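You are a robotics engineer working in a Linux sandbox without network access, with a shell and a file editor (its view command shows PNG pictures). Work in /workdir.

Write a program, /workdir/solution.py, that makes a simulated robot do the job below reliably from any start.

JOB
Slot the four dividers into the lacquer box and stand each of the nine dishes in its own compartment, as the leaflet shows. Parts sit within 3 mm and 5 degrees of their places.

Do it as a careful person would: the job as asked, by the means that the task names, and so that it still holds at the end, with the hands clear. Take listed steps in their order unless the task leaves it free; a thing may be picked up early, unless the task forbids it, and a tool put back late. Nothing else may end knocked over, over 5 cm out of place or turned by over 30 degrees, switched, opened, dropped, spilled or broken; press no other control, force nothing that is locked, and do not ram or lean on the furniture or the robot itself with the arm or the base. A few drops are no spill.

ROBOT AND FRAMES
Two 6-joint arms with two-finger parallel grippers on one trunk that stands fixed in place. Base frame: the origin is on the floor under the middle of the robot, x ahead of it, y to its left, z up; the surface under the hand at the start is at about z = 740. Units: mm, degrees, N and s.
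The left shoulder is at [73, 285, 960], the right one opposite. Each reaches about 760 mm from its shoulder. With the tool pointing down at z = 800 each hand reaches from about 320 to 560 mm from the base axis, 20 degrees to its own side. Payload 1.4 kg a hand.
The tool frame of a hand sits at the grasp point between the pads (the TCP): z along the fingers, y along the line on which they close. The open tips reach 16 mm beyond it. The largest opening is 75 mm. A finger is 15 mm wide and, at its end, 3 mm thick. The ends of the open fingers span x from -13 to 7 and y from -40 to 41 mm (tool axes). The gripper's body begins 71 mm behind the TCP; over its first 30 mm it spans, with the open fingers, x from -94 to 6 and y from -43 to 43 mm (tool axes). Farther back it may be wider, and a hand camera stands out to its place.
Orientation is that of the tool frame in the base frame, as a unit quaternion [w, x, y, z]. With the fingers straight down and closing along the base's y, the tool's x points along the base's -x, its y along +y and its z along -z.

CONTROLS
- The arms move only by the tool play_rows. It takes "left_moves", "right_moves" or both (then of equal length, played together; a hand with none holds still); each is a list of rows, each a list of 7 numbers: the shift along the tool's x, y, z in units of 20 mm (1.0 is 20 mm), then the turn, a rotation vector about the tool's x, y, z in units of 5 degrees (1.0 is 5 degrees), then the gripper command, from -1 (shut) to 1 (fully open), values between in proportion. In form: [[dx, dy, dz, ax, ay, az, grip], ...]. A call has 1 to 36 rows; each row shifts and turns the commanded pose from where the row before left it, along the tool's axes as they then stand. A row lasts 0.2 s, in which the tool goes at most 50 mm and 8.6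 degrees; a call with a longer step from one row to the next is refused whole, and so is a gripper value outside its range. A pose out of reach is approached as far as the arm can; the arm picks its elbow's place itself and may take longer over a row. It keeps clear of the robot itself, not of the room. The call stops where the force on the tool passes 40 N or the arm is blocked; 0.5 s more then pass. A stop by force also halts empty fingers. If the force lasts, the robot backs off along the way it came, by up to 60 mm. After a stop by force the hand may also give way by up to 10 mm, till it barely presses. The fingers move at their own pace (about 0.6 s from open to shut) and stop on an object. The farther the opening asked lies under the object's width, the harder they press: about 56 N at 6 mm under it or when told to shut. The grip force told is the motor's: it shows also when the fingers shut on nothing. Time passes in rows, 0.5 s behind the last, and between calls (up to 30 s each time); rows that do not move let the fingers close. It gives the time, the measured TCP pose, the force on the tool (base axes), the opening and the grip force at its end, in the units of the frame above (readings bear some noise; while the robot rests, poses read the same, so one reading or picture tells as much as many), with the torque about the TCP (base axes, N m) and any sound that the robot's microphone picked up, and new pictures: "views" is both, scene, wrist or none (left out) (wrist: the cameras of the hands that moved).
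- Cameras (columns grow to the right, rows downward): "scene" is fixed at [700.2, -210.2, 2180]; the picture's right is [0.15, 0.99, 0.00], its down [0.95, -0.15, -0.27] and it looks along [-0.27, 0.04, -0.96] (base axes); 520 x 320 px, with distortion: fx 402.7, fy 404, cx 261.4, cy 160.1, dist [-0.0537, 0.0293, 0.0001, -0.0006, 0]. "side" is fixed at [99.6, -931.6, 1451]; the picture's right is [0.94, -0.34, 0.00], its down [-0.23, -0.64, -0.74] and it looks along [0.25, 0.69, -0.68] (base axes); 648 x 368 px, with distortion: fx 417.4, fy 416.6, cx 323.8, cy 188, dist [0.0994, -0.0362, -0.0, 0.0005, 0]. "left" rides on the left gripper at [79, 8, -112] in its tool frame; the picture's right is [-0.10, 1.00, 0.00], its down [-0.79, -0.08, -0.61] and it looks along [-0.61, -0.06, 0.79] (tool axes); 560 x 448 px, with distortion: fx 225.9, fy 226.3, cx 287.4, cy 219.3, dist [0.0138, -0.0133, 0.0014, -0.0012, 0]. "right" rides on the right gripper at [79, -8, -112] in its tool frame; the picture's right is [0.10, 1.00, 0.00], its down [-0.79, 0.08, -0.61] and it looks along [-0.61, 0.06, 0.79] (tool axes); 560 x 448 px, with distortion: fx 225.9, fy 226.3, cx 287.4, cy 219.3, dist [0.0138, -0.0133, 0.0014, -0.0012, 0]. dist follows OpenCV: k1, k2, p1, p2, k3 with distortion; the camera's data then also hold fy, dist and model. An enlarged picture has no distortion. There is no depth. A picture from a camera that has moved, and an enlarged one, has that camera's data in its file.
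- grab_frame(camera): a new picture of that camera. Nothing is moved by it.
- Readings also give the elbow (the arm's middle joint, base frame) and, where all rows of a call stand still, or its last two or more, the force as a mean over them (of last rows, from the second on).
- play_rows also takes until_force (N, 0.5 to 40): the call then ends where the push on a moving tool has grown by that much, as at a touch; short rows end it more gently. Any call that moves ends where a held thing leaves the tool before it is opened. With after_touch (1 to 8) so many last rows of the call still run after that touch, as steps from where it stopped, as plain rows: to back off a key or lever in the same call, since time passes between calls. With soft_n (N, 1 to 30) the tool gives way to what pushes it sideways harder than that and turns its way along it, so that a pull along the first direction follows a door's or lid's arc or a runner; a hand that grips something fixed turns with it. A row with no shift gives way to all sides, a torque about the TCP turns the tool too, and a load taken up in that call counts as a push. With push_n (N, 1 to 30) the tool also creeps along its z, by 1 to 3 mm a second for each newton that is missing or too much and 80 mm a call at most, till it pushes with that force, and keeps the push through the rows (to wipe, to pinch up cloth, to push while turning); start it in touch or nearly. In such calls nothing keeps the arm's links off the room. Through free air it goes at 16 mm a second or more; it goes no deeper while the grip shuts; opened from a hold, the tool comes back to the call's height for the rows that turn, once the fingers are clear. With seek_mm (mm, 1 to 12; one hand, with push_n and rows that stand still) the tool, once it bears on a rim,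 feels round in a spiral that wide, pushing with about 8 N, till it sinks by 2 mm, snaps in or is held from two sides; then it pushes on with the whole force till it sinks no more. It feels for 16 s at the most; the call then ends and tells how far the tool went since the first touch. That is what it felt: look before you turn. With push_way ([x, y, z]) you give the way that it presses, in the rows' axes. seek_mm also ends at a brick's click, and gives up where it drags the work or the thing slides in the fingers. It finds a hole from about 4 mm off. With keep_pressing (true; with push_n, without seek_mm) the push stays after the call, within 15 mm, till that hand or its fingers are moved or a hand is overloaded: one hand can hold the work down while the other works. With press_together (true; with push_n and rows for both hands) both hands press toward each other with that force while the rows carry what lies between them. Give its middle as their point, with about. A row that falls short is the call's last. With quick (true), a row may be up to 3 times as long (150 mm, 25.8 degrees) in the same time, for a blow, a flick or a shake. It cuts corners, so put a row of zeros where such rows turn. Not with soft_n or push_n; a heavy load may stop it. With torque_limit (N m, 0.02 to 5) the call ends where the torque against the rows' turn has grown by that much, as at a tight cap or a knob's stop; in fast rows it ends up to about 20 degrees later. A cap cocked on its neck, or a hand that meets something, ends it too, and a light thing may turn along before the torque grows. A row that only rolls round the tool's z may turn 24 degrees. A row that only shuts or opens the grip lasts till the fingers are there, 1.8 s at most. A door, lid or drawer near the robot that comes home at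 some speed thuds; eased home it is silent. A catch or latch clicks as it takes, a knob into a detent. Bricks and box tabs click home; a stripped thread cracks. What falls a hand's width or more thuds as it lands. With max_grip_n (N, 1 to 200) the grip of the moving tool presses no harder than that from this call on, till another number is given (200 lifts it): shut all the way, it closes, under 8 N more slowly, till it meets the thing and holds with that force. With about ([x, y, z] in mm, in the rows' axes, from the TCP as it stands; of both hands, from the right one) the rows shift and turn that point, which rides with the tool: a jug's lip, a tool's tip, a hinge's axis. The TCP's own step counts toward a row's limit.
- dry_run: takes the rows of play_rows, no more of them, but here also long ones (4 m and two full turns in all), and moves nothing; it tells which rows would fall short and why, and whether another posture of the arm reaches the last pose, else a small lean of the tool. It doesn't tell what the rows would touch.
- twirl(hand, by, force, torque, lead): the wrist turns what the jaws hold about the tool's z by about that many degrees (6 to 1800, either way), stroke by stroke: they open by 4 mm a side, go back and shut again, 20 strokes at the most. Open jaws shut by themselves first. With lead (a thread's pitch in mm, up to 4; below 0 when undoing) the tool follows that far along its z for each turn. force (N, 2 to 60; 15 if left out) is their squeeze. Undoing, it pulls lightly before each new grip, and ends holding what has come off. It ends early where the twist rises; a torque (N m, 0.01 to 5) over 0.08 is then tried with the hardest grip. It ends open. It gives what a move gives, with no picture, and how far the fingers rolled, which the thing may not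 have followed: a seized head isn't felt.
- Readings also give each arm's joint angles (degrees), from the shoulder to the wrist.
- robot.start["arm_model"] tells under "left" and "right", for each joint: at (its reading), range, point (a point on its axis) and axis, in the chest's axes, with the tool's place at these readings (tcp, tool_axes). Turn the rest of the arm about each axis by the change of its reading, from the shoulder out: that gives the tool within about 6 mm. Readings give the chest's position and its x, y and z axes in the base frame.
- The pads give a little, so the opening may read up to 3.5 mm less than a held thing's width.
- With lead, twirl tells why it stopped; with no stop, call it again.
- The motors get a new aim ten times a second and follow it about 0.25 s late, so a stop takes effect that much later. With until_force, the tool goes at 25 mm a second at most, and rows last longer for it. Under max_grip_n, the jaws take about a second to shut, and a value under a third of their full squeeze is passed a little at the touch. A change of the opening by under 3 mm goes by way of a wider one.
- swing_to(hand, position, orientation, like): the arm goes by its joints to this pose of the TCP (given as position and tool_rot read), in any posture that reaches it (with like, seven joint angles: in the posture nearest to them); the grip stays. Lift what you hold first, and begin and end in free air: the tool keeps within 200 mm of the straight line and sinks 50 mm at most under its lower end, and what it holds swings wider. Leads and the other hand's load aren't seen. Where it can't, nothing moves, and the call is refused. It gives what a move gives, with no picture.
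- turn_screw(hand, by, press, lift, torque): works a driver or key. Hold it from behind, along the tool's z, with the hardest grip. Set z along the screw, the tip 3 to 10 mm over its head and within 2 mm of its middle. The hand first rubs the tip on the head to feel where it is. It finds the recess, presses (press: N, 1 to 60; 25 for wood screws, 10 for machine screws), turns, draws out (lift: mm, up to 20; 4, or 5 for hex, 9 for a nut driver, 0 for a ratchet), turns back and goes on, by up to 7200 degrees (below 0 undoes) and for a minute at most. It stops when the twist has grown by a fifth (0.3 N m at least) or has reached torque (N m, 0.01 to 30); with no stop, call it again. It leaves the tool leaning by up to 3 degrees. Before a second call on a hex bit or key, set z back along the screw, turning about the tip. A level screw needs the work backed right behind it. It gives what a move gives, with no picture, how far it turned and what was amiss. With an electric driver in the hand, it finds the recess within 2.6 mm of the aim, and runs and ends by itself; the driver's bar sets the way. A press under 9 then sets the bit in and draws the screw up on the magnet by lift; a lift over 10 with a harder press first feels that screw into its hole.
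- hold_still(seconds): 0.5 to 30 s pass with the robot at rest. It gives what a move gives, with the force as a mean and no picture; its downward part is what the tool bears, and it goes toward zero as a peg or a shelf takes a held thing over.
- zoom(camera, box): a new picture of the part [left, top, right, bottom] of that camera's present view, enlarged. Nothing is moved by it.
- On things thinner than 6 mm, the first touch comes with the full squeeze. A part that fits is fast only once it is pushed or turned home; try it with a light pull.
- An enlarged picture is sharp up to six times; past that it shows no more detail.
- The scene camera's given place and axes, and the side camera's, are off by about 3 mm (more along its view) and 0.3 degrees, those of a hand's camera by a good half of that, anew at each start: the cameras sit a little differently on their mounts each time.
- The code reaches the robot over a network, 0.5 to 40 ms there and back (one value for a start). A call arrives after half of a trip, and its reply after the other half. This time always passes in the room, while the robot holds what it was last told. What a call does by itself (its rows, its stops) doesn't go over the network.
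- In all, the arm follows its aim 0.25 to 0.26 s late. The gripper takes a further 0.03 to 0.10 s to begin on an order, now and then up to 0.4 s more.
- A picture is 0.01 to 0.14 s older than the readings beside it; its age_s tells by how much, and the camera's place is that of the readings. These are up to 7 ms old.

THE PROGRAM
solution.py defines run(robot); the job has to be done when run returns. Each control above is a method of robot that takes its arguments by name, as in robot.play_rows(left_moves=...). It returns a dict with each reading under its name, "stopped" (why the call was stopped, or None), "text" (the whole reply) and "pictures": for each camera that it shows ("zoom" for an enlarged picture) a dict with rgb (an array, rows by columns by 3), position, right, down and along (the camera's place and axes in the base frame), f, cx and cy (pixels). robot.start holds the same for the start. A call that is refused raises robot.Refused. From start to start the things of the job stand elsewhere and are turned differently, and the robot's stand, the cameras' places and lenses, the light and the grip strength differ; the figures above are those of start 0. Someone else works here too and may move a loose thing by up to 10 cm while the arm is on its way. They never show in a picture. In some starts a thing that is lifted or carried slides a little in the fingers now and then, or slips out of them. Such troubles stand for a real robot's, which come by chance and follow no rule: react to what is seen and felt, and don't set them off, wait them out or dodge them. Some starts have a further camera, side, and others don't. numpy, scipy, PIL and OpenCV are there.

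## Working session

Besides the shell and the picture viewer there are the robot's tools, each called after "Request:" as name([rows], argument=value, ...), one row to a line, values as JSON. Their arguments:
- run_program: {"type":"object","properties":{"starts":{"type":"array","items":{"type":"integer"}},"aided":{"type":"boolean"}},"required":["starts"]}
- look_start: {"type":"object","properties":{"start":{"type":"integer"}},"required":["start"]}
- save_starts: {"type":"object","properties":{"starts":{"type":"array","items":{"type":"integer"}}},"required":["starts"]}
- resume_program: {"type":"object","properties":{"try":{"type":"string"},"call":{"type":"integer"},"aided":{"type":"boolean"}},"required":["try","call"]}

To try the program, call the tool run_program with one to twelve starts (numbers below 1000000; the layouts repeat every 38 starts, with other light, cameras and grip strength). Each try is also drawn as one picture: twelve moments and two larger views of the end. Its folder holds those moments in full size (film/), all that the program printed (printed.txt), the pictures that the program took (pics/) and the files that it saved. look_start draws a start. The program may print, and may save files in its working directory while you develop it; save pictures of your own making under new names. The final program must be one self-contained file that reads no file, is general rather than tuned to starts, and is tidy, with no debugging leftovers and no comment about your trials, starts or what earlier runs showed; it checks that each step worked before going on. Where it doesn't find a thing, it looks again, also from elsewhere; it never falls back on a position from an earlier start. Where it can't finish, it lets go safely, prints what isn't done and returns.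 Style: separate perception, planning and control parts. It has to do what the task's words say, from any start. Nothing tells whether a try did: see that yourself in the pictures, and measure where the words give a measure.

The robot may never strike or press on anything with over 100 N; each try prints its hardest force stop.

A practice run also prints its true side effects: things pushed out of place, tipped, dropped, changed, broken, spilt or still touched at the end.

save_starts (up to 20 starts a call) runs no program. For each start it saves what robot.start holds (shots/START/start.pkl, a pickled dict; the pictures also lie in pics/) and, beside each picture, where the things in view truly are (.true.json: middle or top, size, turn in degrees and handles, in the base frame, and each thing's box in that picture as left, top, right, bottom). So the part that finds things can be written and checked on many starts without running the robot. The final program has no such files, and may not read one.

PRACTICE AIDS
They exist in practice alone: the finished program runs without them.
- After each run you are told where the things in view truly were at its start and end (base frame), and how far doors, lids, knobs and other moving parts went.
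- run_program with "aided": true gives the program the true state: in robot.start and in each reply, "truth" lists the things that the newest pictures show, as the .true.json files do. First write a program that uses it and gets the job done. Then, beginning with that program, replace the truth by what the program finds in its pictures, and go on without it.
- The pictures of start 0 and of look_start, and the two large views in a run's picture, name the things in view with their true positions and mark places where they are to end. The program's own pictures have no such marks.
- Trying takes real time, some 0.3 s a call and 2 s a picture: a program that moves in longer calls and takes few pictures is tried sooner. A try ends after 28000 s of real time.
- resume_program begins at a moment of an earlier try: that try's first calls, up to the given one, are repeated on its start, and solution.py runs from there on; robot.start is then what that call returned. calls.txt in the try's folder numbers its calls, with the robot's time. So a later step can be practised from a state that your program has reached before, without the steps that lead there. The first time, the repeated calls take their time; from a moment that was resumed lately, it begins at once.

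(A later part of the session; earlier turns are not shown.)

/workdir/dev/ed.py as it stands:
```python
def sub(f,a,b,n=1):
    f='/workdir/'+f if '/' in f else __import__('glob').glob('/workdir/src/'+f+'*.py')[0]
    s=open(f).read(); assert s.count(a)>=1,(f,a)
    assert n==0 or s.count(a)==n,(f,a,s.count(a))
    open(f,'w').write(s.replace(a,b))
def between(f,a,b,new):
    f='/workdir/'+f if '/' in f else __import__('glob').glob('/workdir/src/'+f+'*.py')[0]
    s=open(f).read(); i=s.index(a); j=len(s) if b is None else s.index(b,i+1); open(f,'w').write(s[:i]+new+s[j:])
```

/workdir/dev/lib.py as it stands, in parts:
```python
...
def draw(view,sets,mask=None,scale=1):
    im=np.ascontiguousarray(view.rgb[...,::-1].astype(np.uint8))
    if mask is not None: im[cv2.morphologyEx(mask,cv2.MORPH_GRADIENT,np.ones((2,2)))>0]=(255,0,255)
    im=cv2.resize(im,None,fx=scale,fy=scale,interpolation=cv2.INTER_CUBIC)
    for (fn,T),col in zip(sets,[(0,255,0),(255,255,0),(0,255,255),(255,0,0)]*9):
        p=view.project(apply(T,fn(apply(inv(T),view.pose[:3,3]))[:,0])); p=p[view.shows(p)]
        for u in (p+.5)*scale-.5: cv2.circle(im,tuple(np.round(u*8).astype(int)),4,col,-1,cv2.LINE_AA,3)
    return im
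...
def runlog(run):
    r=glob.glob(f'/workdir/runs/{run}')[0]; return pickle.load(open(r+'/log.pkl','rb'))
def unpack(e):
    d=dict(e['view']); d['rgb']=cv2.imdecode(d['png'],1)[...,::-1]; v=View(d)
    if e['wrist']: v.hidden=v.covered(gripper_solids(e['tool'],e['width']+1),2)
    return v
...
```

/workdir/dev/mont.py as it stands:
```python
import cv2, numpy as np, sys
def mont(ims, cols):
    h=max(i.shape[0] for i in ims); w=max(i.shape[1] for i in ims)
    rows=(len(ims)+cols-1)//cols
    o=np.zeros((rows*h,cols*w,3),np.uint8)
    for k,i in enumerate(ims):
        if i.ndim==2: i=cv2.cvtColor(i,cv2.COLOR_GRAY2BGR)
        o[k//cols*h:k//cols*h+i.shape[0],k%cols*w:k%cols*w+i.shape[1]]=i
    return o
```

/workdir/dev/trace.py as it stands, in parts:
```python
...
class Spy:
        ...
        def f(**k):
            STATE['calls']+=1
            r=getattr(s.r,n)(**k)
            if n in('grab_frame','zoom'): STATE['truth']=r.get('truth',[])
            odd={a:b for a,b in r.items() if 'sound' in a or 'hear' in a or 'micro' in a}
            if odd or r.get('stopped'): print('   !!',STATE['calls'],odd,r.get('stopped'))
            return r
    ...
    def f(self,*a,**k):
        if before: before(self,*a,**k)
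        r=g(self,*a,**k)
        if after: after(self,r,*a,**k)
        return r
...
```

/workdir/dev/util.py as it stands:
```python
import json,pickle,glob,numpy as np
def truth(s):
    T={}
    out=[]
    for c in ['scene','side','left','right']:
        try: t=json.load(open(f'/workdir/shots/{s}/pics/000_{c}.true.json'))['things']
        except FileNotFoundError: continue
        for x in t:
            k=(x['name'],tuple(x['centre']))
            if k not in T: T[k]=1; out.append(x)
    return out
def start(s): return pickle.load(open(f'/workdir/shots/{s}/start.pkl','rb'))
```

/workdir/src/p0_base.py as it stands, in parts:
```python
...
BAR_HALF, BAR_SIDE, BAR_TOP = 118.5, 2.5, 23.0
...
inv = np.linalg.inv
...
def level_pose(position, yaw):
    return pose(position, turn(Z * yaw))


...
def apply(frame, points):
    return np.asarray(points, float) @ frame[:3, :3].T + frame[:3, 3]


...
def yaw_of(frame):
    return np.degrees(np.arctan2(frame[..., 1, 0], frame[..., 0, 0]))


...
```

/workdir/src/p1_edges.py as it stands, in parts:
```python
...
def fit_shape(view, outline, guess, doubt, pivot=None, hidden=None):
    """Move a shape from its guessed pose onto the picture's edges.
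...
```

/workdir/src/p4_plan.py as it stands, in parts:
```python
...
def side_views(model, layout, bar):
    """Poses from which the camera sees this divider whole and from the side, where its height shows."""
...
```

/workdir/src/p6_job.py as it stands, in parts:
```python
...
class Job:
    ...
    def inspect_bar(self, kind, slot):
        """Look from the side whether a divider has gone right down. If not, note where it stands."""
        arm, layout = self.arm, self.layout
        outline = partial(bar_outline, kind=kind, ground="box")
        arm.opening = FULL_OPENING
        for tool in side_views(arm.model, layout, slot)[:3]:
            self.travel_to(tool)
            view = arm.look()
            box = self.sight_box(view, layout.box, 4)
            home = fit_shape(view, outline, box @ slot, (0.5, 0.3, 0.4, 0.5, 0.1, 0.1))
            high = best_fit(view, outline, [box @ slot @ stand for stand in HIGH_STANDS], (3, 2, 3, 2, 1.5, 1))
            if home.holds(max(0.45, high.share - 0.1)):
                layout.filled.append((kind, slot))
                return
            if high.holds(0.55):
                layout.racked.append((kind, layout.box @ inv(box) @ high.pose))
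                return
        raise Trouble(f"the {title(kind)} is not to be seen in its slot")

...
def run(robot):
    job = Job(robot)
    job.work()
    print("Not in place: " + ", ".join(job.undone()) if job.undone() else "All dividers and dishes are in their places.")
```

Request:
run_program(starts=[39,44,53,56,65,72,73,100,60,88], aided=true)

```text
start 39: the program ran to its end; ended at 380 s after 227 calls; force stops 0; side effects: osechi plain1 is still touched; picture: runs/021_start39/film.png
truly, at the start (base frame, mm): lacquer box middle [370.0, -55.0, 755.0], turned -91.0 degrees; plain divider middle [397.0, 266.0, 755.0], turned 0.0 degrees; black divider middle [398.0, 316.0, 755.0], turned 0.0 degrees; plain divider middle [397.0, 166.0, 755.0], turned 0.0 degrees; black divider middle [397.0, 216.0, 755.0], turned 0.0 degrees; black bean dish middle [415.0, -407.0, 764.0], turned -90.0 degrees; egg roll dish middle [230.0, -235.0, 762.0], turned 172.0 degrees; kelp roll dish middle [457.0, -228.0, 764.0], turned 99.0 degrees; fish cake dish middle [563.0, -546.0, 760.0], turned 111.0 degrees; prawn dish middle [555.0, -117.0, 760.0], turned -99.0 degrees; chestnut dish middle [545.0, -296.0, 764.0], turned -169.0 degrees; lotus root dish middle [323.0, -346.0, 764.0], turned 138.0 degrees; salmon roe dish middle [712.0, -446.0, 760.0], turned 60.0 degrees; carrot dish middle [436.0, -330.0, 764.0], turned -45.0 degrees; serving tray middle [415.0, -325.0, 746.0], turned -90.0 degrees; divider tray middle [397.0, 241.0, 746.0], turned -90.0 degrees
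truly, at the end (base frame, mm): lacquer box middle [370.0, -55.0, 755.0], turned -91.0 degrees; plain divider middle [201.0, 482.0, 952.0], turned 53.0 degrees; black divider middle [398.0, 316.0, 755.0], turned 0.0 degrees; plain divider middle [409.0, -55.0, 758.0], turned -91.0 degrees; black divider middle [397.0, 216.0, 755.0], turned 0.0 degrees; black bean dish middle [415.0, -407.0, 764.0], turned -90.0 degrees; egg roll dish middle [230.0, -235.0, 762.0], turned 172.0 degrees; kelp roll dish middle [457.0, -228.0, 764.0], turned 99.0 degrees; fish cake dish middle [563.0, -546.0, 760.0], turned 111.0 degrees; prawn dish middle [555.0, -117.0, 760.0], turned -99.0 degrees; chestnut dish middle [545.0, -296.0, 764.0], turned -169.0 degrees; lotus root dish middle [323.0, -346.0, 764.0], turned 138.0 degrees; salmon roe dish middle [712.0, -446.0, 760.0], turned 60.0 degrees; carrot dish middle [436.0, -330.0, 764.0], turned -45.0 degrees; divider tray middle [397.0, 241.0, 746.0], turned -90.0 degrees

start 44: the program ran to its end; ended at 693 s after 436 calls; force stops 0; side effects: osechi plain2 is still touched; picture: runs/021_start44/film.png
truly, at the start (base frame, mm): lacquer box middle [415.0, -40.0, 755.0], turned -94.0 degrees; plain divider middle [465.0, 268.0, 755.0], turned 2.0 degrees; black divider middle [463.0, 318.0, 755.0], turned 2.0 degrees; plain divider middle [469.0, 168.0, 755.0], turned 2.0 degrees; black divider middle [467.0, 218.0, 755.0], turned 2.0 degrees; black bean dish middle [370.0, -228.0, 764.0], turned -57.0 degrees; egg roll dish middle [522.0, -230.0, 764.0], turned 175.0 degrees; kelp roll dish middle [466.0, -554.0, 760.0], turned -168.0 degrees; fish cake dish middle [390.0, -520.0, 760.0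], turned -80.0 degrees; prawn dish middle [562.0, -348.0, 764.0], turned 174.0 degrees; chestnut dish middle [448.0, -333.0, 764.0], turned -20.0 degrees; lotus root dish middle [661.0, -533.0, 760.0], turned 26.0 degrees; salmon roe dish middle [366.0, -332.0, 764.0], turned 49.0 degrees; carrot dish middle [779.0, -320.0, 760.0], turned -56.0 degrees; serving tray middle [465.0, -325.0, 746.0], turned -90.0 degrees; divider tray middle [466.0, 243.0, 746.0], turned -88.0 degrees
truly, at the end (base frame, mm): lacquer box middle [414.0, -43.0, 755.0], turned -95.0 degrees; plain divider middle [454.0, -46.0, 758.0], turned -95.0 degrees; black divider middle [463.0, 318.0, 755.0], turned 2.0 degrees; plain divider middle [236.0, 521.0, 941.0], turned 56.0 degrees; black divider middle [467.0, 218.0, 755.0], turned 2.0 degrees; black bean dish middle [370.0, -228.0, 764.0], turned -57.0 degrees; egg roll dish middle [522.0, -230.0, 764.0], turned 175.0 degrees; kelp roll dish middle [466.0, -554.0, 760.0], turned -168.0 degrees; fish cake dish middle [390.0, -520.0, 760.0], turned -80.0 degrees; prawn dish middle [562.0, -348.0, 764.0], turned 174.0 degrees; chestnut dish middle [448.0, -333.0, 764.0], turned -20.0 degrees; lotus root dish middle [661.0, -533.0, 760.0], turned 26.0 degrees; salmon roe dish middle [366.0, -332.0, 764.0], turned 49.0 degrees; carrot dish middle [779.0, -320.0, 760.0], turned -56.0 degrees; divider tray middle [466.0, 243.0, 746.0], turned -88.0 degrees

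start 53: the program ran to its end; ended at 330 s after 191 calls; force stops 0; side effects: osechi plain1 is still touched; picture: runs/021_start53/film.png
truly, at the start (base frame, mm): lacquer box middle [346.0, -47.0, 755.0], turned 87.0 degrees; plain divider middle [358.0, 270.0, 755.0], turned -5.0 degrees; black divider middle [362.0, 320.0, 755.0], turned -5.0 degrees; plain divider middle [350.0, 171.0, 755.0], turned -5.0 degrees; black divider middle [354.0, 221.0, 755.0], turned -5.0 degrees; black bean dish middle [365.0, -407.0, 764.0], turned -90.0 degrees; egg roll dish middle [545.0, -468.0, 760.0], turned 86.0 degrees; kelp roll dish middle [372.0, -322.0, 764.0], turned -101.0 degrees; fish cake dish middle [368.0, -498.0, 760.0], turned -156.0 degrees; prawn dish middle [269.0, -229.0, 764.0], turned 110.0 degrees; chestnut dish middle [177.0, -268.0, 760.0], turned 84.0 degrees; lotus root dish middle [228.0, -489.0, 760.0], turned -57.0 degrees; salmon roe dish middle [497.0, -268.0, 765.0], turned 59.0 degrees; carrot dish middle [467.0, -349.0, 764.0], turned -111.0 degrees; divider tray middle [356.0, 245.0, 746.0], turned -95.0 degrees; serving tray middle [365.0, -325.0, 746.0], turned -90.0 degrees
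truly, at the end (base frame, mm): lacquer box middle [346.0, -47.0, 755.0], turned 87.0 degrees; plain divider middle [201.0, 482.0, 956.0], turned 56.0 degrees; black divider middle [362.0, 320.0, 755.0], turned -5.0 degrees; plain divider middle [386.0, -48.0, 758.0], turned -93.0 degrees; black divider middle [354.0, 221.0, 755.0], turned -5.0 degrees; black bean dish middle [365.0, -407.0, 764.0], turned -90.0 degrees; egg roll dish middle [545.0, -468.0, 760.0], turned 86.0 degrees; kelp roll dish middle [372.0, -322.0, 764.0], turned -101.0 degrees; fish cake dish middle [368.0, -498.0, 760.0], turned -156.0 degrees; prawn dish middle [269.0, -229.0, 764.0], turned 110.0 degrees; chestnut dish middle [177.0, -268.0, 760.0], turned 84.0 degrees; lotus root dish middle [228.0, -489.0, 760.0], turned -57.0 degrees; salmon roe dish middle [497.0, -268.0, 765.0], turned 59.0 degrees; carrot dish middle [467.0, -349.0, 764.0], turned -111.0 degrees; divider tray middle [356.0, 246.0, 746.0], turned -95.0 degrees

start 56: the program ran to its end; ended at 339 s after 203 calls; force stops 0; side effects: osechi plain2 is still touched; picture: runs/021_start56/film.png
truly, at the start (base frame, mm): lacquer box middle [360.0, -39.0, 755.0], turned -88.0 degrees; plain divider middle [415.0, 260.0, 755.0], turned 0.0 degrees; black divider middle [415.0, 310.0, 755.0], turned 0.0 degrees; plain divider middle [415.0, 160.0, 755.0], turned 0.0 degrees; black divider middle [415.0, 210.0, 755.0], turned 0.0 degrees; black bean dish middle [440.0, -520.0, 760.0], turned -49.0 degrees; egg roll dish middle [723.0, -335.0, 760.0], turned 7.0 degrees; kelp roll dish middle [315.0, -325.0, 764.0], turned -16.0 degrees; fish cake dish middle [443.0, -412.0, 764.0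], turned 121.0 degrees; prawn dish middle [230.0, -246.0, 762.0], turned -7.0 degrees; chestnut dish middle [515.0, -325.0, 764.0], turned 95.0 degrees; lotus root dish middle [325.0, -517.0, 760.0], turned 2.0 degrees; salmon roe dish middle [326.0, -231.0, 764.0], turned -37.0 degrees; carrot dish middle [423.0, -285.0, 764.0], turned -174.0 degrees; serving tray middle [415.0, -325.0, 746.0], turned -90.0 degrees; divider tray middle [415.0, 235.0, 746.0], turned -90.0 degrees
truly, at the end (base frame, mm): lacquer box middle [360.0, -39.0, 755.0], turned -88.0 degrees; plain divider middle [399.0, -37.0, 758.0], turned -88.0 degrees; black divider middle [415.0, 310.0, 755.0], turned 0.0 degrees; plain divider middle [177.0, 481.0, 964.0], turned 48.0 degrees; black divider middle [415.0, 210.0, 755.0], turned 0.0 degrees; black bean dish middle [440.0, -520.0, 760.0], turned -49.0 degrees; egg roll dish middle [723.0, -335.0, 760.0], turned 7.0 degrees; kelp roll dish middle [315.0, -325.0, 764.0], turned -16.0 degrees; fish cake dish middle [443.0, -412.0, 764.0], turned 121.0 degrees; prawn dish middle [230.0, -246.0, 762.0], turned -7.0 degrees; chestnut dish middle [515.0, -325.0, 764.0], turned 95.0 degrees; lotus root dish middle [325.0, -517.0, 760.0], turned 2.0 degrees; salmon roe dish middle [326.0, -231.0, 764.0], turned -37.0 degrees; carrot dish middle [423.0, -285.0, 764.0], turned -174.0 degrees; divider tray middle [415.0, 235.0, 746.0], turned -90.0 degrees

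start 65: the program ran to its end; ended at 341 s after 203 calls; force stops 0; side effects: osechi plain1 is still touched; picture: runs/021_start65/film.png
truly, at the start (base frame, mm): lacquer box middle [352.0, -57.0, 755.0], turned -90.0 degrees; plain divider middle [415.0, 260.0, 755.0], turned 0.0 degrees; black divider middle [415.0, 310.0, 755.0], turned 0.0 degrees; plain divider middle [415.0, 160.0, 755.0], turned 0.0 degrees; black divider middle [415.0, 210.0, 755.0], turned 0.0 degrees; black bean dish middle [230.0, -373.0, 762.0], turned -15.0 degrees; egg roll dish middle [726.0, -333.0, 760.0], turned -27.0 degrees; kelp roll dish middle [382.0, -527.0, 760.0], turned 50.0 degrees; fish cake dish middle [513.0, -386.0, 764.0], turned 108.0 degrees; prawn dish middle [532.0, -45.0, 760.0], turned 94.0 degrees; chestnut dish middle [532.0, -122.0, 760.0], turned -65.0 degrees; lotus root dish middle [348.0, -301.0, 764.0], turned -156.0 degrees; salmon roe dish middle [538.0, -273.0, 764.0], turned -59.0 degrees; carrot dish middle [435.0, -417.0, 764.0], turned -73.0 degrees; serving tray middle [415.0, -325.0, 746.0], turned -90.0 degrees; divider tray middle [415.0, 235.0, 746.0], turned -90.0 degrees
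truly, at the end (base frame, mm): lacquer box middle [352.0, -57.0, 755.0], turned -90.0 degrees; plain divider middle [200.0, 485.0, 957.0], turned 54.0 degrees; black divider middle [415.0, 310.0, 755.0], turned 0.0 degrees; plain divider middle [392.0, -56.0, 758.0], turned -90.0 degrees; black divider middle [415.0, 210.0, 755.0], turned 0.0 degrees; black bean dish middle [230.0, -373.0, 762.0], turned -15.0 degrees; egg roll dish middle [726.0, -333.0, 760.0], turned -27.0 degrees; kelp roll dish middle [382.0, -527.0, 760.0], turned 50.0 degrees; fish cake dish middle [513.0, -386.0, 764.0], turned 108.0 degrees; prawn dish middle [532.0, -45.0, 760.0], turned 94.0 degrees; chestnut dish middle [532.0, -122.0, 760.0], turned -65.0 degrees; lotus root dish middle [348.0, -301.0, 764.0], turned -156.0 degrees; salmon roe dish middle [538.0, -273.0, 764.0], turned -59.0 degrees; carrot dish middle [435.0, -417.0, 764.0], turned -73.0 degrees; divider tray middle [415.0, 235.0, 746.0], turned -90.0 degrees

start 72: the program ran to its end; ended at 425 s after 252 calls; force stops 0; side effects: osechi plain2 is still touched; picture: runs/021_start72/film.png
truly, at the start (base frame, mm): lacquer box middle [506.0, -43.0, 755.0], turned 97.0 degrees; plain divider middle [515.0, 260.0, 755.0], turned 0.0 degrees; black divider middle [515.0, 310.0, 755.0], turned 0.0 degrees; plain divider middle [515.0, 160.0, 755.0], turned 0.0 degrees; black divider middle [515.0, 210.0, 755.0], turned 0.0 degrees; black bean dish middle [501.0, -520.0, 760.0], turned 141.0 degrees; egg roll dish middle [615.0, -296.0, 764.0], turned -40.0 degrees; kelp roll dish middle [520.0, -376.0, 764.0], turned 115.0 degrees; fish cake dish middle [753.0, -517.0, 760.0],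 turned -84.0 degrees; prawn dish middle [330.0, -236.0, 762.0], turned -156.0 degrees; chestnut dish middle [716.0, -403.0, 760.0], turned 166.0 degrees; lotus root dish middle [362.0, -489.0, 760.0], turned 17.0 degrees; salmon roe dish middle [515.0, -243.0, 764.0], turned 169.0 degrees; carrot dish middle [330.0, -367.0, 762.0], turned 117.0 degrees; divider tray middle [515.0, 235.0, 746.0], turned -90.0 degrees; serving tray middle [515.0, -325.0, 746.0], turned -90.0 degrees
truly, at the end (base frame, mm): lacquer box middle [507.0, -46.0, 755.0], turned 96.0 degrees; plain divider middle [546.0, -41.0, 758.0], turned -84.0 degrees; black divider middle [515.0, 310.0, 755.0], turned 0.0 degrees; plain divider middle [271.0, 589.0, 951.0], turned 53.0 degrees; black divider middle [515.0, 210.0, 755.0], turned 0.0 degrees; black bean dish middle [501.0, -520.0, 760.0], turned 141.0 degrees; egg roll dish middle [615.0, -296.0, 764.0], turned -40.0 degrees; kelp roll dish middle [520.0, -376.0, 764.0], turned 115.0 degrees; fish cake dish middle [753.0, -517.0, 760.0], turned -84.0 degrees; prawn dish middle [330.0, -236.0, 762.0], turned -156.0 degrees; chestnut dish middle [716.0, -403.0, 760.0], turned 166.0 degrees; lotus root dish middle [362.0, -489.0, 760.0], turned 17.0 degrees; salmon roe dish middle [515.0, -243.0, 764.0], turned 169.0 degrees; carrot dish middle [330.0, -367.0, 762.0], turned 117.0 degrees

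start 73: the program ran to its end; ended at 346 s after 210 calls; force stops 0; side effects: osechi plain2 is still touched; picture: runs/021_start73/film.png
truly, at the start (base frame, mm): lacquer box middle [300.0, 1.0, 755.0], turned -92.0 degrees; plain divider middle [360.0, 310.0, 755.0], turned -1.0 degrees; black divider middle [361.0, 360.0, 755.0], turned -1.0 degrees; plain divider middle [359.0, 210.0, 755.0], turned -1.0 degrees; black divider middle [359.0, 260.0, 755.0], turned -1.0 degrees; black bean dish middle [456.0, -367.0, 764.0], turned -27.0 degrees; egg roll dish middle [491.0, 104.0, 760.0], turned 135.0 degrees; kelp roll dish middle [674.0, -316.0, 760.0], turned 162.0 degrees; fish cake dish middle [456.0, -456.0, 760.0], turned 175.0 degrees; prawn dish middle [265.0, -193.0, 764.0], turned 58.0 degrees; chestnut dish middle [451.0, -196.0, 764.0], turned -36.0 degrees; lotus root dish middle [367.0, -463.0, 760.0], turned 149.0 degrees; salmon roe dish middle [368.0, -344.0, 764.0], turned -124.0 degrees; carrot dish middle [245.0, -309.0, 764.0], turned -66.0 degrees; serving tray middle [365.0, -275.0, 746.0], turned -90.0 degrees; divider tray middle [360.0, 285.0, 746.0], turned -91.0 degrees
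truly, at the end (base frame, mm): lacquer box middle [300.0, 1.0, 755.0], turned -92.0 degrees; plain divider middle [340.0, 0.0, 758.0], turned -92.0 degrees; black divider middle [361.0, 360.0, 755.0], turned -1.0 degrees; plain divider middle [182.0, 484.0, 964.0], turned 60.0 degrees; black divider middle [359.0, 260.0, 755.0], turned -1.0 degrees; black bean dish middle [456.0, -367.0, 764.0], turned -27.0 degrees; egg roll dish middle [491.0, 104.0, 760.0], turned 135.0 degrees; kelp roll dish middle [674.0, -316.0, 760.0], turned 162.0 degrees; fish cake dish middle [456.0, -456.0, 760.0], turned 175.0 degrees; prawn dish middle [265.0, -193.0, 764.0], turned 58.0 degrees; chestnut dish middle [451.0, -196.0, 764.0], turned -36.0 degrees; lotus root dish middle [367.0, -463.0, 760.0], turned 149.0 degrees; salmon roe dish middle [368.0, -344.0, 764.0], turned -124.0 degrees; carrot dish middle [245.0, -309.0, 764.0], turned -66.0 degrees; divider tray middle [360.0, 285.0, 746.0], turned -91.0 degrees; serving tray middle [365.0, -275.0, 746.0], turned -90.0 degrees

start 100: the program ran to its end; ended at 365 s after 209 calls; force stops 0; side effects: osechi plain2 is still touched; picture: runs/021_start100/film.png
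truly, at the start (base frame, mm): lacquer box middle [466.0, -95.0, 755.0], turned -91.0 degrees; plain divider middle [503.0, 222.0, 755.0], turned -3.0 degrees; black divider middle [505.0, 271.0, 755.0], turned -3.0 degrees; plain divider middle [498.0, 122.0, 755.0], turned -3.0 degrees; black divider middle [500.0, 172.0, 755.0], turned -3.0 degrees; black bean dish middle [490.0, -471.0, 764.0], turned 160.0 degrees; egg roll dish middle [765.0, -367.0, 760.0], turned -79.0 degrees; kelp roll dish middle [442.0, -367.0, 764.0], turned -102.0 degrees; fish cake dish middle [522.0, -560.0, 760.0], turned -122.0 degrees; prawn dish middle [330.0, -316.0, 762.0], turned 117.0 degrees; chestnut dish middle [615.0, -375.0, 764.0], turned 95.0 degrees; lotus root dish middle [727.0, -547.0, 760.0], turned 29.0 degrees; salmon roe dish middle [371.0, -576.0, 760.0], turned -89.0 degrees; carrot dish middle [649.0, -198.0, 760.0], turned -17.0 degrees; divider tray middle [501.0, 197.0, 746.0], turned -93.0 degrees; serving tray middle [515.0, -375.0, 746.0], turned -90.0 degrees
truly, at the end (base frame, mm): lacquer box middle [424.0, -74.0, 755.0], turned -91.0 degrees; plain divider middle [464.0, -74.0, 758.0], turned -91.0 degrees; black divider middle [505.0, 272.0, 755.0], turned -3.0 degrees; plain divider middle [232.0, 562.0, 960.0], turned 54.0 degrees; black divider middle [500.0, 172.0, 755.0], turned -3.0 degrees; black bean dish middle [490.0, -471.0, 764.0], turned 160.0 degrees; egg roll dish middle [765.0, -367.0, 760.0], turned -79.0 degrees; kelp roll dish middle [442.0, -367.0, 764.0], turned -102.0 degrees; fish cake dish middle [522.0, -560.0, 760.0], turned -122.0 degrees; prawn dish middle [330.0, -316.0, 762.0], turned 117.0 degrees; chestnut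 dish middle [615.0, -375.0, 764.0], turned 95.0 degrees; lotus root dish middle [727.0, -547.0, 760.0], turned 29.0 degrees; salmon roe dish middle [371.0, -576.0, 760.0], turned -89.0 degrees; carrot dish middle [649.0, -198.0, 760.0], turned -17.0 degrees

start 60: the program ran to its end; ended at 1181 s after 756 calls; force stops 0; side effects: osechi plain1 is still touched; picture: runs/021_start60/film.png
truly, at the start (base frame, mm): lacquer box middle [532.0, 0.0, 755.0], turned -90.0 degrees; plain divider middle [565.0, 310.0, 755.0], turned 0.0 degrees; black divider middle [565.0, 360.0, 755.0], turned 0.0 degrees; plain divider middle [565.0, 210.0, 755.0], turned 0.0 degrees; black divider middle [565.0, 260.0, 755.0], turned 0.0 degrees; black bean dish middle [604.0, -471.0, 760.0], turned 4.0 degrees; egg roll dish middle [665.0, -193.0, 764.0], turned -53.0 degrees; kelp roll dish middle [465.0, -275.0, 764.0], turned -16.0 degrees; fish cake dish middle [692.0, -477.0, 760.0], turned 93.0 degrees; prawn dish middle [456.0, -178.0, 764.0], turned -156.0 degrees; chestnut dish middle [483.0, -351.0, 764.0], turned 87.0 degrees; lotus root dish middle [380.0, -297.0, 762.0], turned 175.0 degrees; salmon roe dish middle [477.0, -444.0, 760.0], turned -12.0 degrees; carrot dish middle [579.0, -284.0, 764.0], turned -100.0 degrees; divider tray middle [565.0, 285.0, 746.0], turned -90.0 degrees
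truly, at the end (base frame, mm): lacquer box middle [531.0, -2.0, 755.0], turned -90.0 degrees; plain divider middle [570.0, 0.0, 790.0], turned -89.0 degrees; black divider middle [581.0, 332.0, 755.0], turned -6.0 degrees; plain divider middle [564.0, 183.0, 755.0], turned -6.0 degrees; black divider middle [570.0, 232.0, 755.0], turned -6.0 degrees; black bean dish middle [604.0, -471.0, 760.0], turned 4.0 degrees; egg roll dish middle [665.0, -193.0, 764.0], turned -53.0 degrees; kelp roll dish middle [465.0, -275.0, 764.0], turned -16.0 degrees; fish cake dish middle [692.0, -477.0, 760.0], turned 93.0 degrees; prawn dish middle [456.0, -178.0, 764.0], turned -156.0 degrees; chestnut dish middle [483.0, -351.0, 764.0], turned 87.0 degrees; lotus root dish middle [380.0, -297.0, 762.0], turned 175.0 degrees; salmon roe dish middle [477.0, -444.0, 760.0], turned -12.0 degrees; carrot dish middle [579.0, -284.0, 764.0], turned -100.0 degrees; divider tray middle [573.0, 257.0, 746.0], turned -97.0 degrees; lacquer box leaflet middle [854.0, 31.0, 873.0], turned -87.0 degrees

start 88: the program ran to its end; ended at 366 s after 226 calls; force stops 0; side effects: osechi plain1 is still touched; picture: runs/021_start88/film.png
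truly, at the start (base frame, mm): lacquer box middle [446.0, -6.0, 755.0], turned -91.0 degrees; plain divider middle [515.0, 310.0, 755.0], turned 0.0 degrees; black divider middle [515.0, 360.0, 755.0], turned 0.0 degrees; plain divider middle [515.0, 210.0, 755.0], turned 0.0 degrees; black divider middle [515.0, 260.0, 755.0], turned 0.0 degrees; black bean dish middle [571.0, -478.0, 760.0], turned -38.0 degrees; egg roll dish middle [428.0, -196.0, 764.0], turned -23.0 degrees; kelp roll dish middle [383.0, -280.0, 764.0], turned 99.0 degrees; fish cake dish middle [801.0, -270.0, 760.0], turned -99.0 degrees; prawn dish middle [523.0, -372.0, 764.0], turned 43.0 degrees; chestnut dish middle [550.0, -285.0, 764.0], turned 125.0 degrees; lotus root dish middle [428.0, -363.0, 764.0], turned -112.0 degrees; salmon roe dish middle [515.0, -193.0, 764.0], turned 169.0 degrees; carrot dish middle [636.0, -2.0, 760.0], turned -89.0 degrees; serving tray middle [515.0, -275.0, 746.0], turned -90.0 degrees; divider tray middle [515.0, 285.0, 746.0], turned -90.0 degrees
truly, at the end (base frame, mm): lacquer box middle [446.0, -6.0, 755.0], turned -91.0 degrees; plain divider middle [211.0, 514.0, 955.0], turned 55.0 degrees; black divider middle [515.0, 360.0, 755.0], turned 0.0 degrees; plain divider middle [486.0, -6.0, 758.0], turned -91.0 degrees; black divider middle [515.0, 260.0, 755.0], turned 0.0 degrees; black bean dish middle [571.0, -478.0, 760.0], turned -38.0 degrees; egg roll dish middle [428.0, -196.0, 764.0], turned -23.0 degrees; kelp roll dish middle [383.0, -280.0, 764.0], turned 99.0 degrees; fish cake dish middle [801.0, -270.0, 760.0], turned -99.0 degrees; prawn dish middle [523.0, -372.0, 764.0], turned 43.0 degrees; chestnut dish middle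 [550.0, -285.0, 764.0], turned 125.0 degrees; lotus root dish middle [428.0, -363.0, 764.0], turned -112.0 degrees; salmon roe dish middle [515.0, -193.0, 764.0], turned 169.0 degrees; carrot dish middle [636.0, -2.0, 760.0], turned -89.0 degrees; divider tray middle [515.0, 285.0, 746.0], turned -90.0 degrees
```

```bash
cd /workdir/dev; python3 ov.py 021 | cut -c1-330; python3 - <<'E'
from ed import *
sub('p6','side_views(arm.model, layout, slot)[:3]','side_views(arm.model, layout, layout.box @ slot)[:3]')
E
cat > t24.py <<'E'
# held bar: 1x fit and zoom fit vs truth
from lib import *
from multiprocessing import Pool
def one(run):
    L=runlog(run); out=[]; n=0
    for i,e in enumerate(L):
        if e['held'] is None: n=0
        if not(e['wrist'] and e['view']['f']>300 and e['held'] is not None and e['fits'] and e['fits'][0]['name']=='bar_outline'): continue
        n+=1
        if n>2: continue
        p=L[i-1]; bs=[f for f in p['fits'] if f['name']=='box_outline']
        if not bs: continue
        bx=max(bs,key=lambda f:f['share'])['pose']; f=e['fits'][0]
        z=fit_shape(unpack(e),partial(bar_outline,**f['kw']),f['guess'],eval(sys.argv[1]) or f['doubt'],f['pivot'],cv2.imdecode(f['hidden'],0))
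        T=p['truth']; b=[t for t in T if t['name']=='lacquer box'][0]; B=level_pose(b['centre'][:2]+[740],yaw_of(p['box']))
        row=[]
        for P in (f['guess'],z.pose):
            bar=B@inv(bx)@P; c=apply(bar,11.5*Z); t=min((t for t in T if t['name'].endswith('divider')),key=lambda t:np.linalg.norm(t['centre']-c))
            row+=[*((c-t['centre'])@bar[:3,:3]),np.degrees(np.arcsin(bar[2,0]))]
        out.append((f['kw']['kind'],np.array(row),'true slope %.1f'%np.degrees((np.ptp(t['foot_top_z'])-23)/237),'%s#%d'%(run[9:],i),'%.2f x%.1f'%(z.share,e['view']['f']/226),(apply(inv(z.pose),e['view']['position'])+X*BAR_HALF).round()))
    return out
if __name__=='__main__':
    np.set_printoptions(precision=1)
    runs=[d.split('/')[-1] for a in sys.argv[2:] for d in sorted(glob.glob('/workdir/runs/'+a+'*'))]
    R=sum(Pool(2).map(one,runs),[])
    for k in ('plain','black'):
        for r in R:
            if r[0]==k: print(*r)
        E=np.array([r[1] for r in R if r[0]==k])
        if len(E): print(k,E.mean(0),E.std(0))
E
python3 t24.py 0 021
```

```text
021_start100 <c25 nosee box> <c27 nosee box> <c29 nosee box> PLAI90 + <c115 plain divider UNSEEN in its slot> PLAI128 - <c151 nosee plain divider> <c166 nosee plain divider> <c181 nosee plain divider> <c196 nosee plain divider> Not in place: plain divider, plain divider, black divider, black divider
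021_start39 PLAI64 + <c95 plain divider UNSEEN in its slot> PLAI108 - <c131 nosee plain divider> - <c169 nosee plain divider> <c184 nosee plain divider> <c199 nosee plain divider> <c214 nosee plain divider> Not in place: plain divider, plain divider, black divider, black divider
021_start44 PLAI64 + <c99 plain divider UNSEEN in its slot> PLAI112 <c124 nosee plain divider> - - - - <c245 plain divider does not go into its slot> - <c287 nosee plain divider> <c302 nosee plain divider> - - - - <c423 plain divider does not go into its slot> Not in place: plain divider, plain divider, black divider, black divi
021_start53 PLAI64 + <c91 plain divider UNSEEN in its slot> PLAI104 <c118 nosee plain divider> <c133 nosee plain divider> <c148 nosee plain divider> <c163 nosee plain divider> <c178 nosee plain divider> Not in place: plain divider, plain divider, black divider, black divider
021_start56 PLAI64 + <c89 plain divider UNSEEN in its slot> PLAI102 <c114 nosee plain divider> <c129 nosee plain divider> - <c160 nosee plain divider> <c175 nosee plain divider> <c190 nosee plain divider> Not in place: plain divider, plain divider, black divider, black divider
021_start60 PLAI63 - - - - <c182 plain divider does not go into its slot> - - - - <c296 plain divider does not go into its slot> - - - - <c392 plain divider does not go into its slot> - - <c454 nosee plain divider> - - - <c548 nosee plain divider> - - - - <c648 plain divider does not go into its slot> - - - - <c756 plain divider
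021_start65 PLAI64 + <c89 plain divider UNSEEN in its slot> PLAI102 - <c130 nosee plain divider> <c145 nosee plain divider> <c160 nosee plain divider> <c175 nosee plain divider> <c190 nosee plain divider> Not in place: plain divider, plain divider, black divider, black divider
021_start72 PLAI63 + <c100 plain divider UNSEEN in its slot> PLAI113 <c125 nosee plain divider> <c140 nosee plain divider> <c155 nosee plain divider> <c170 nosee plain divider> - - <c239 nosee plain divider> Not in place: plain divider, plain divider, black divider, black divider
021_start73 PLAI60 + <c85 plain divider UNSEEN in its slot> PLAI98 - - <c137 nosee plain divider> <c152 nosee plain divider> <c167 nosee plain divider> <c182 nosee plain divider> <c197 nosee plain divider> Not in place: plain divider, plain divider, black divider, black divider
021_start88 PLAI64 + <c90 plain divider UNSEEN in its slot> PLAI103 - <c128 nosee plain divider> - <c155 nosee plain divider> <c170 nosee plain divider> - <c198 nosee plain divider> <c213 nosee plain divider> Not in place: plain divider, plain divider, black divider, black divider
plain [-0.9  0.4  2.4  0.  -1.6  0.9  3.8  0.3] true slope 0.2 100#29 0.92 x3.7 [-51.   7. 113.]
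plain [-1.6 -0.3  3.2 -0.1 -1.1  0.4  3.   0.2] true slope 0.2 100#39 0.70 x3.5 [-49.   7. 114.]
plain [-0.3  0.6  1.4 -0.  -0.3  0.7  3.  -0.1] true slope 0.0 39#22 0.97 x3.2 [-15.   6. 137.]
plain [ 0.1  0.2  1.5  0.1  0.1  0.3  4.  -0. ] true slope 0.2 39#33 0.72 x3.2 [-15.   6. 135.]
plain [ 2.4 -0.7  7.1 -0.  -0.9  0.8  4.3 -5.3] true slope 5.6 39#39 0.70 x3.3 [-26.   6. 128.]
plain [-0.2 -0.7  1.8  0.3 -0.8 -0.1  4.4  0.2] true slope 0.2 44#23 1.00 x3.6 [-41.   8. 117.]
plain [-0.8 -1.   8.9 -0.8 -1.1 -0.2  4.2 -7.2] true slope 7.5 44#36 0.90 x3.3 [-48.   8. 106.]
plain [-1.4 -0.8  8.4 -1.5 -1.2  0.1  4.2 -7.6] true slope 8.2 44#42 0.84 x3.3 [-48.   8. 107.]
plain [ 0.  -1.3  1.2  0.1 -0.4 -0.8  3.6 -0.1] true slope 0.2 53#22 1.00 x3.3 [-17.   9. 135.]
plain [ 0.7 -0.1  0.4 -0.1  0.3  0.6  3.9 -0.6] true slope 0.7 56#22 1.00 x3.4 [ -6.   8. 139.]
plain [ 1.1 -0.5  4.1  0.3  1.9  0.4 10.3  2.3] true slope 2.4 56#36 0.76 x3.3 [  0.   8. 144.]
plain [-4.7  0.5 14.6 -0.2 -0.6  1.   4.4 -4.2] true slope 6.5 60#22 0.84 x4.6 [-90.   8.  54.]
plain [-5.   1.1 14.5 -0.4 -0.3  1.1  5.7 -3.2] true slope 5.8 60#28 0.86 x4.5 [-89.   8.  57.]
plain [ 0.2 -1.2  1.5  0.1 -0.1 -0.5  4.6 -0.3] true slope 0.5 65#22 1.00 x3.1 [-13.   7. 134.]
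plain [ 0.5 -1.9  0.5  0.3  0.1 -1.   3.6 -0.4] true slope 0.5 65#34 0.74 x3.2 [-15.   8. 132.]
plain [ 0.  -0.   1.8  0.4 -0.3  0.3  3.4  0.9] true slope 0.2 72#23 1.00 x4.4 [-74.   6.  94.]
plain [-1.5 -0.6 15.9  0.2 -5.1  0.4 12.3 -2.7] true slope 11.4 72#42 0.51 x4.2 [-73.   6.  88.]
plain [-10.3   0.5  12.5  -2.2 -13.1   1.   16.3  -2.4] true slope 10.4 72#48 0.57 x3.7 [-62.   6.  90.]
plain [ 0.9  0.1  0.8  0.1  0.5  0.7  3.9 -0.7] true slope 0.7 73#20 0.98 x3.3 [ -5.   7. 139.]
plain [0.  0.2 1.2 0.1 0.2 1.  5.4 0.5] true slope 0.7 73#30 0.66 x3.2 [ -0.   7. 143.]
plain [ 0.1 -0.2  1.2  0.   0.3  0.6  4.8  0.2] true slope 0.7 73#36 0.64 x3.2 [ -1.   7. 142.]
plain [-0.3 -0.3  2.4  0.3 -0.  -0.1  3.8  0.6] true slope 0.5 88#22 0.94 x3.6 [-32.   9. 128.]
plain [-0.1  0.1  0.9  0.1 -0.5  0.5  3.5  0.2] true slope 0.0 88#32 0.70 x3.5 [-31.   9. 128.]
plain [ 0.  -0.1  1.5  0.2 -0.4  0.4  3.9  0.3] true slope 0.0 88#39 0.69 x3.5 [-31.   9. 128.]
plain [-0.9 -0.3  4.6 -0.1 -1.   0.4  5.2 -1.2] [2.5 0.7 5.  0.6 2.8 0.6 3.1 2.5]
```

```bash
cd /workdir; sed -n '/FETCH_BAR plain c63/,$p' runs/021_start60/printed.txt | head -42 | cut -c1-150;  sed -n '/FETCH_BAR plain c112/,$p' runs/021_start44/printed.txt | head -14 | cut -c1-150; cd dev; python3 - <<'E'
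from lib import *
L=runlog('021_start60'); last=None
for i,e in enumerate(L):
    t=[(t['centre'],t['yaw']) for t in e['truth'] if t['name']=='divider tray']
    if t and t!=last: print(i,e['call'],t); last=t
E
```

```text
FETCH_BAR plain c63
 PLAN left lean 40 cost 8.4 firm 1 yaw 0 at [-69.   0.  17.] via None
 PLAN left lean 40 cost 8.4 firm 1 yaw 0 at [-69.   0.  17.] via None
   #18 c65 bar 0.95/287 [ 0.    2.19 -1.47  0.02  0.11  0.03]
   #19 c67 bar 0.90/326 [-1.02  0.17 -0.   -0.   -0.    0.19]
      step [-0.05  3.58  1.27 -4.41  0.21 -0.06] miss [-0.7   0.6  -1.94  0.04  0.55 -0.04] F [ 2.  0. -0.]
      step [ 0.06  3.98  0.91 -4.89 -0.02 -0.01] miss [-1.66  1.   -2.41  0.03  0.54  0.  ] F [ 0. -1. -0.]
      step [-0.01 -0.36  0.03 -0.28  0.01  0.19] miss [ 0.37  0.89  0.64 -0.07 -0.07  0.14] F [-0.  0.  0.]
   #20 c71 bar 0.65/326 [-0.67  0.19 -0.01 -0.    0.   -0.01]
   grip 0 -> 4.2
      step [ 0.   -2.68  0.08  2.3  -0.    0.  ] miss [-0.36 -0.    0.52  0.01 -0.3   0.  ] F [ 1. -0. -0.]
      step [-0.06 -5.1  -1.57  7.22  0.02 -0.31] miss [ 0.95  0.25 -0.21  0.08  0.2   0.18] F [ 1. -0.  0.]
DELIVER_BAR plain c74
   #21 c76 bar 0.96/70 [-3.96  0.63 -0.    0.   -0.    0.  ]
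   #22 c77 bar 0.84/87 [ 5.42 -0.12 -5.44  0.    3.91  0.57]
   #21 c76 box 0.80/329 [-1.8  -2.68  2.59 -0.42  0.92  0.43]
   #21 c76 box 0.80/329 [-4.98 -5.13  4.25  0.6   1.44  0.4 ]
      step [ 0.66 -3.97 10.71 -7.71 -2.03 -0.71] miss [-7.34  4.18  2.84  0.53  1.07  0.83] F [-7.  2.  0.]
      step [ 0.11  1.29 -2.22  1.48 -0.27 -0.1 ] miss [-7.5   4.56  1.22 -0.01  0.98  0.8 ] F [-7.  3.  0.]
      step [ 0.02 -0.74  1.7  -1.28 -0.13  0.01] miss [-7.43  4.23  0.4   0.25  0.76  0.8 ] F [-2.  2. -0.]
      step [-0.03  0.25 -0.88  1.1   0.02 -0.01] miss [-7.52  2.88  1.86 -0.19  0.92  0.77] F [-4.  2.  0.]
      step [-0.01 -0.01  0.09 -0.01 -0.   -0.01] miss [-7.56  2.57  1.57 -0.24  0.93  0.76] F [-2.  1.  1.]
   #23 c83 box 0.83/298 [ 0.49 -0.1  -0.08 -0.09  0.01 -0.09]
   #23 c83 box 0.83/298 [-0.69 -1.06  0.49  0.26  0.2  -0.11]
      step [ 0.02 -0.01  0.28 -0.33 -0.09 -0.  ] miss [-6.89  2.86  3.76 -0.22  0.83  0.63] F [-5.  1. -1.]
      step [ 0.12 -0.17  0.81 -0.69 -0.41 -0.09] miss [-6.98  2.61  1.88 -0.23  0.44  0.58] F [4. 0. 1.]
      step [ 0.06  0.34 -0.52  0.41 -0.11 -0.01] miss [-7.31  2.36  1.17 -0.47  0.4   0.62] F [-5.  1. -1.]
      step [-0.07  0.02 -0.19  0.3   0.12 -0.01] miss [-7.08  1.86  1.73 -0.56  0.54  0.57] F [-7.  2. -1.]
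   #24 c88 box 0.83/296 [-0.   -0.08  0.08 -0.02  0.04 -0.  ]
   #24 c88 box 0.83/296 [-1.18 -1.05  0.64  0.33  0.23 -0.03]
      step [-0.03  0.51 -1.2   0.79  0.08 -0.01] miss [-6.87  2.63  2.49 -0.64  0.61  0.54] F [6. 1. 1.]
      step [-0.05 -1.53  3.29 -2.39  0.1   0.33] miss [-6.92  1.35  1.64 -0.22  0.52  0.75] F [5. 0. 1.]
      step [ 0.    0.74 -1.49  1.08  0.03 -0.1 ] miss [-6.95  1.75  1.58 -0.47  0.64  0.69] F [-4.  2.  1.]
      step [ 0.    0.28 -0.69  0.62 -0.04 -0.1 ] miss [-6.93  1.66  2.09 -0.61  0.66  0.61] F [1. 1. 1.]
   #25 c93 box 0.83/297 [-0.08  0.03  0.18 -0.05  0.01  0.04]
   #25 c93 box 0.82/297 [-1.26 -0.94  0.76  0.31  0.19  0.02]
      step [-0.01  0.03 -0.01  0.07  0.02  0.09] miss [-7.22  1.11  1.88 -0.82  0.7   0.68] F [-3.  1. -0.]
      step [ 0.   -0.13  0.3  -0.28 -0.02 -0.  ] miss [-7.12  1.28  1.73 -0.71  0.66  0.67] F [-1.  0. -0.]
      step [-0.01  0.02  0.01 -0.01  0.   -0.  ] miss [-7.07  1.18  1.51 -0.73  0.66  0.66] F [-6.  2.  0.]
      step [-0.    0.06 -0.12  0.11  0.03 -0.09] miss [-7.15  1.23  1.42 -0.72  0.71  0.6 ] F [-6.  3.  0.]
      step [ 0.12  0.73 -0.88  0.31 -0.34 -0.1 ] miss [-6.15  1.99  8.99 -0.89  0.44  0.56] F [-2.  3.  2.]
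      step [ 0.12  0.61 -1.09  0.8  -0.28 -0.3 ] miss [-1.79  2.39 11.82 -1.08  0.27  0.4 ] F [-6.  2.  3.]
FETCH_BAR plain c112
 PLAN left lean 10 cost 1.1 firm 1 yaw 0 at [-62.   0.  17.] via None
   #30 c114 bar 0.94/260 [-1.43  1.34 -3.18  0.01  0.05 -0.23]
   #31 c116 bar 1.00/300 [-1.88 -0.61  0.   -0.    0.    0.13]
      step [ 0.13  3.    1.9  -4.39 -0.3   0.4 ] miss [-1.3   1.19 -0.59 -0.05  0.34  0.16] F [-3.  0.  1.]
      step [-0.21  3.66  0.09 -3.8   0.22  0.01] miss [ 2.07 -1.05 -0.05  0.12  0.2  -0.01] F [ 1. -0. -0.]
   #32 c119 bar 1.00/208 [-0.43 -0.51 -0.   -0.    0.    0.01]
   grip 0 -> 4.2
      step [ 0.22 -2.37 -0.06  1.82 -0.67 -0.51] miss [ 0.23 -1.01  0.61 -0.76 -0.3  -0.38] F [ 1. -0.  0.]
      step [-0.25 -4.14 -1.85  6.48  0.54  0.62] miss [ 0.58 -0.33 -0.27 -0.01  0.13  0.05] F [-3.  1.  1.]
DELIVER_BAR plain c122
   #33 c124 bar 0.66/92 [-3.43  1.15  0.    0.    0.    0.  ]
TROUBLE c124 the hand's camera does not show the plain divider where it was [463.   4. 815.] 4.2
Setback: the hand's camera does not show the plain divider where it was
1 19 [([565.0, 285.0, 746.0], -90.0)]
21 76 [([573.0, 257.0, 746.0], -97.0)]
```

```bash
cd /workdir/dev; cat > t25.py <<'E'
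from lib import *
ims=[]
for run,i in (('021_start60',22),('021_start44',36),('021_start53',22),('021_start72',23),('021_start73',20),('021_start100',29)):
    e=runlog(run)[i]; v=unpack(e); f=e['fits'][0]
    for m in (0,1):
        im=draw(v,[(partial(bar_outline,**f['kw']),f['pose'])]*m,v.hidden if m else None,2)[:,420:700]; ims.append(im)
cv2.imwrite('a.png',cv2.resize(mont(ims,12),None,fx=.55,fy=.55,interpolation=cv2.INTER_AREA))
E
python3 t25.py
```

```text
(no output)
```

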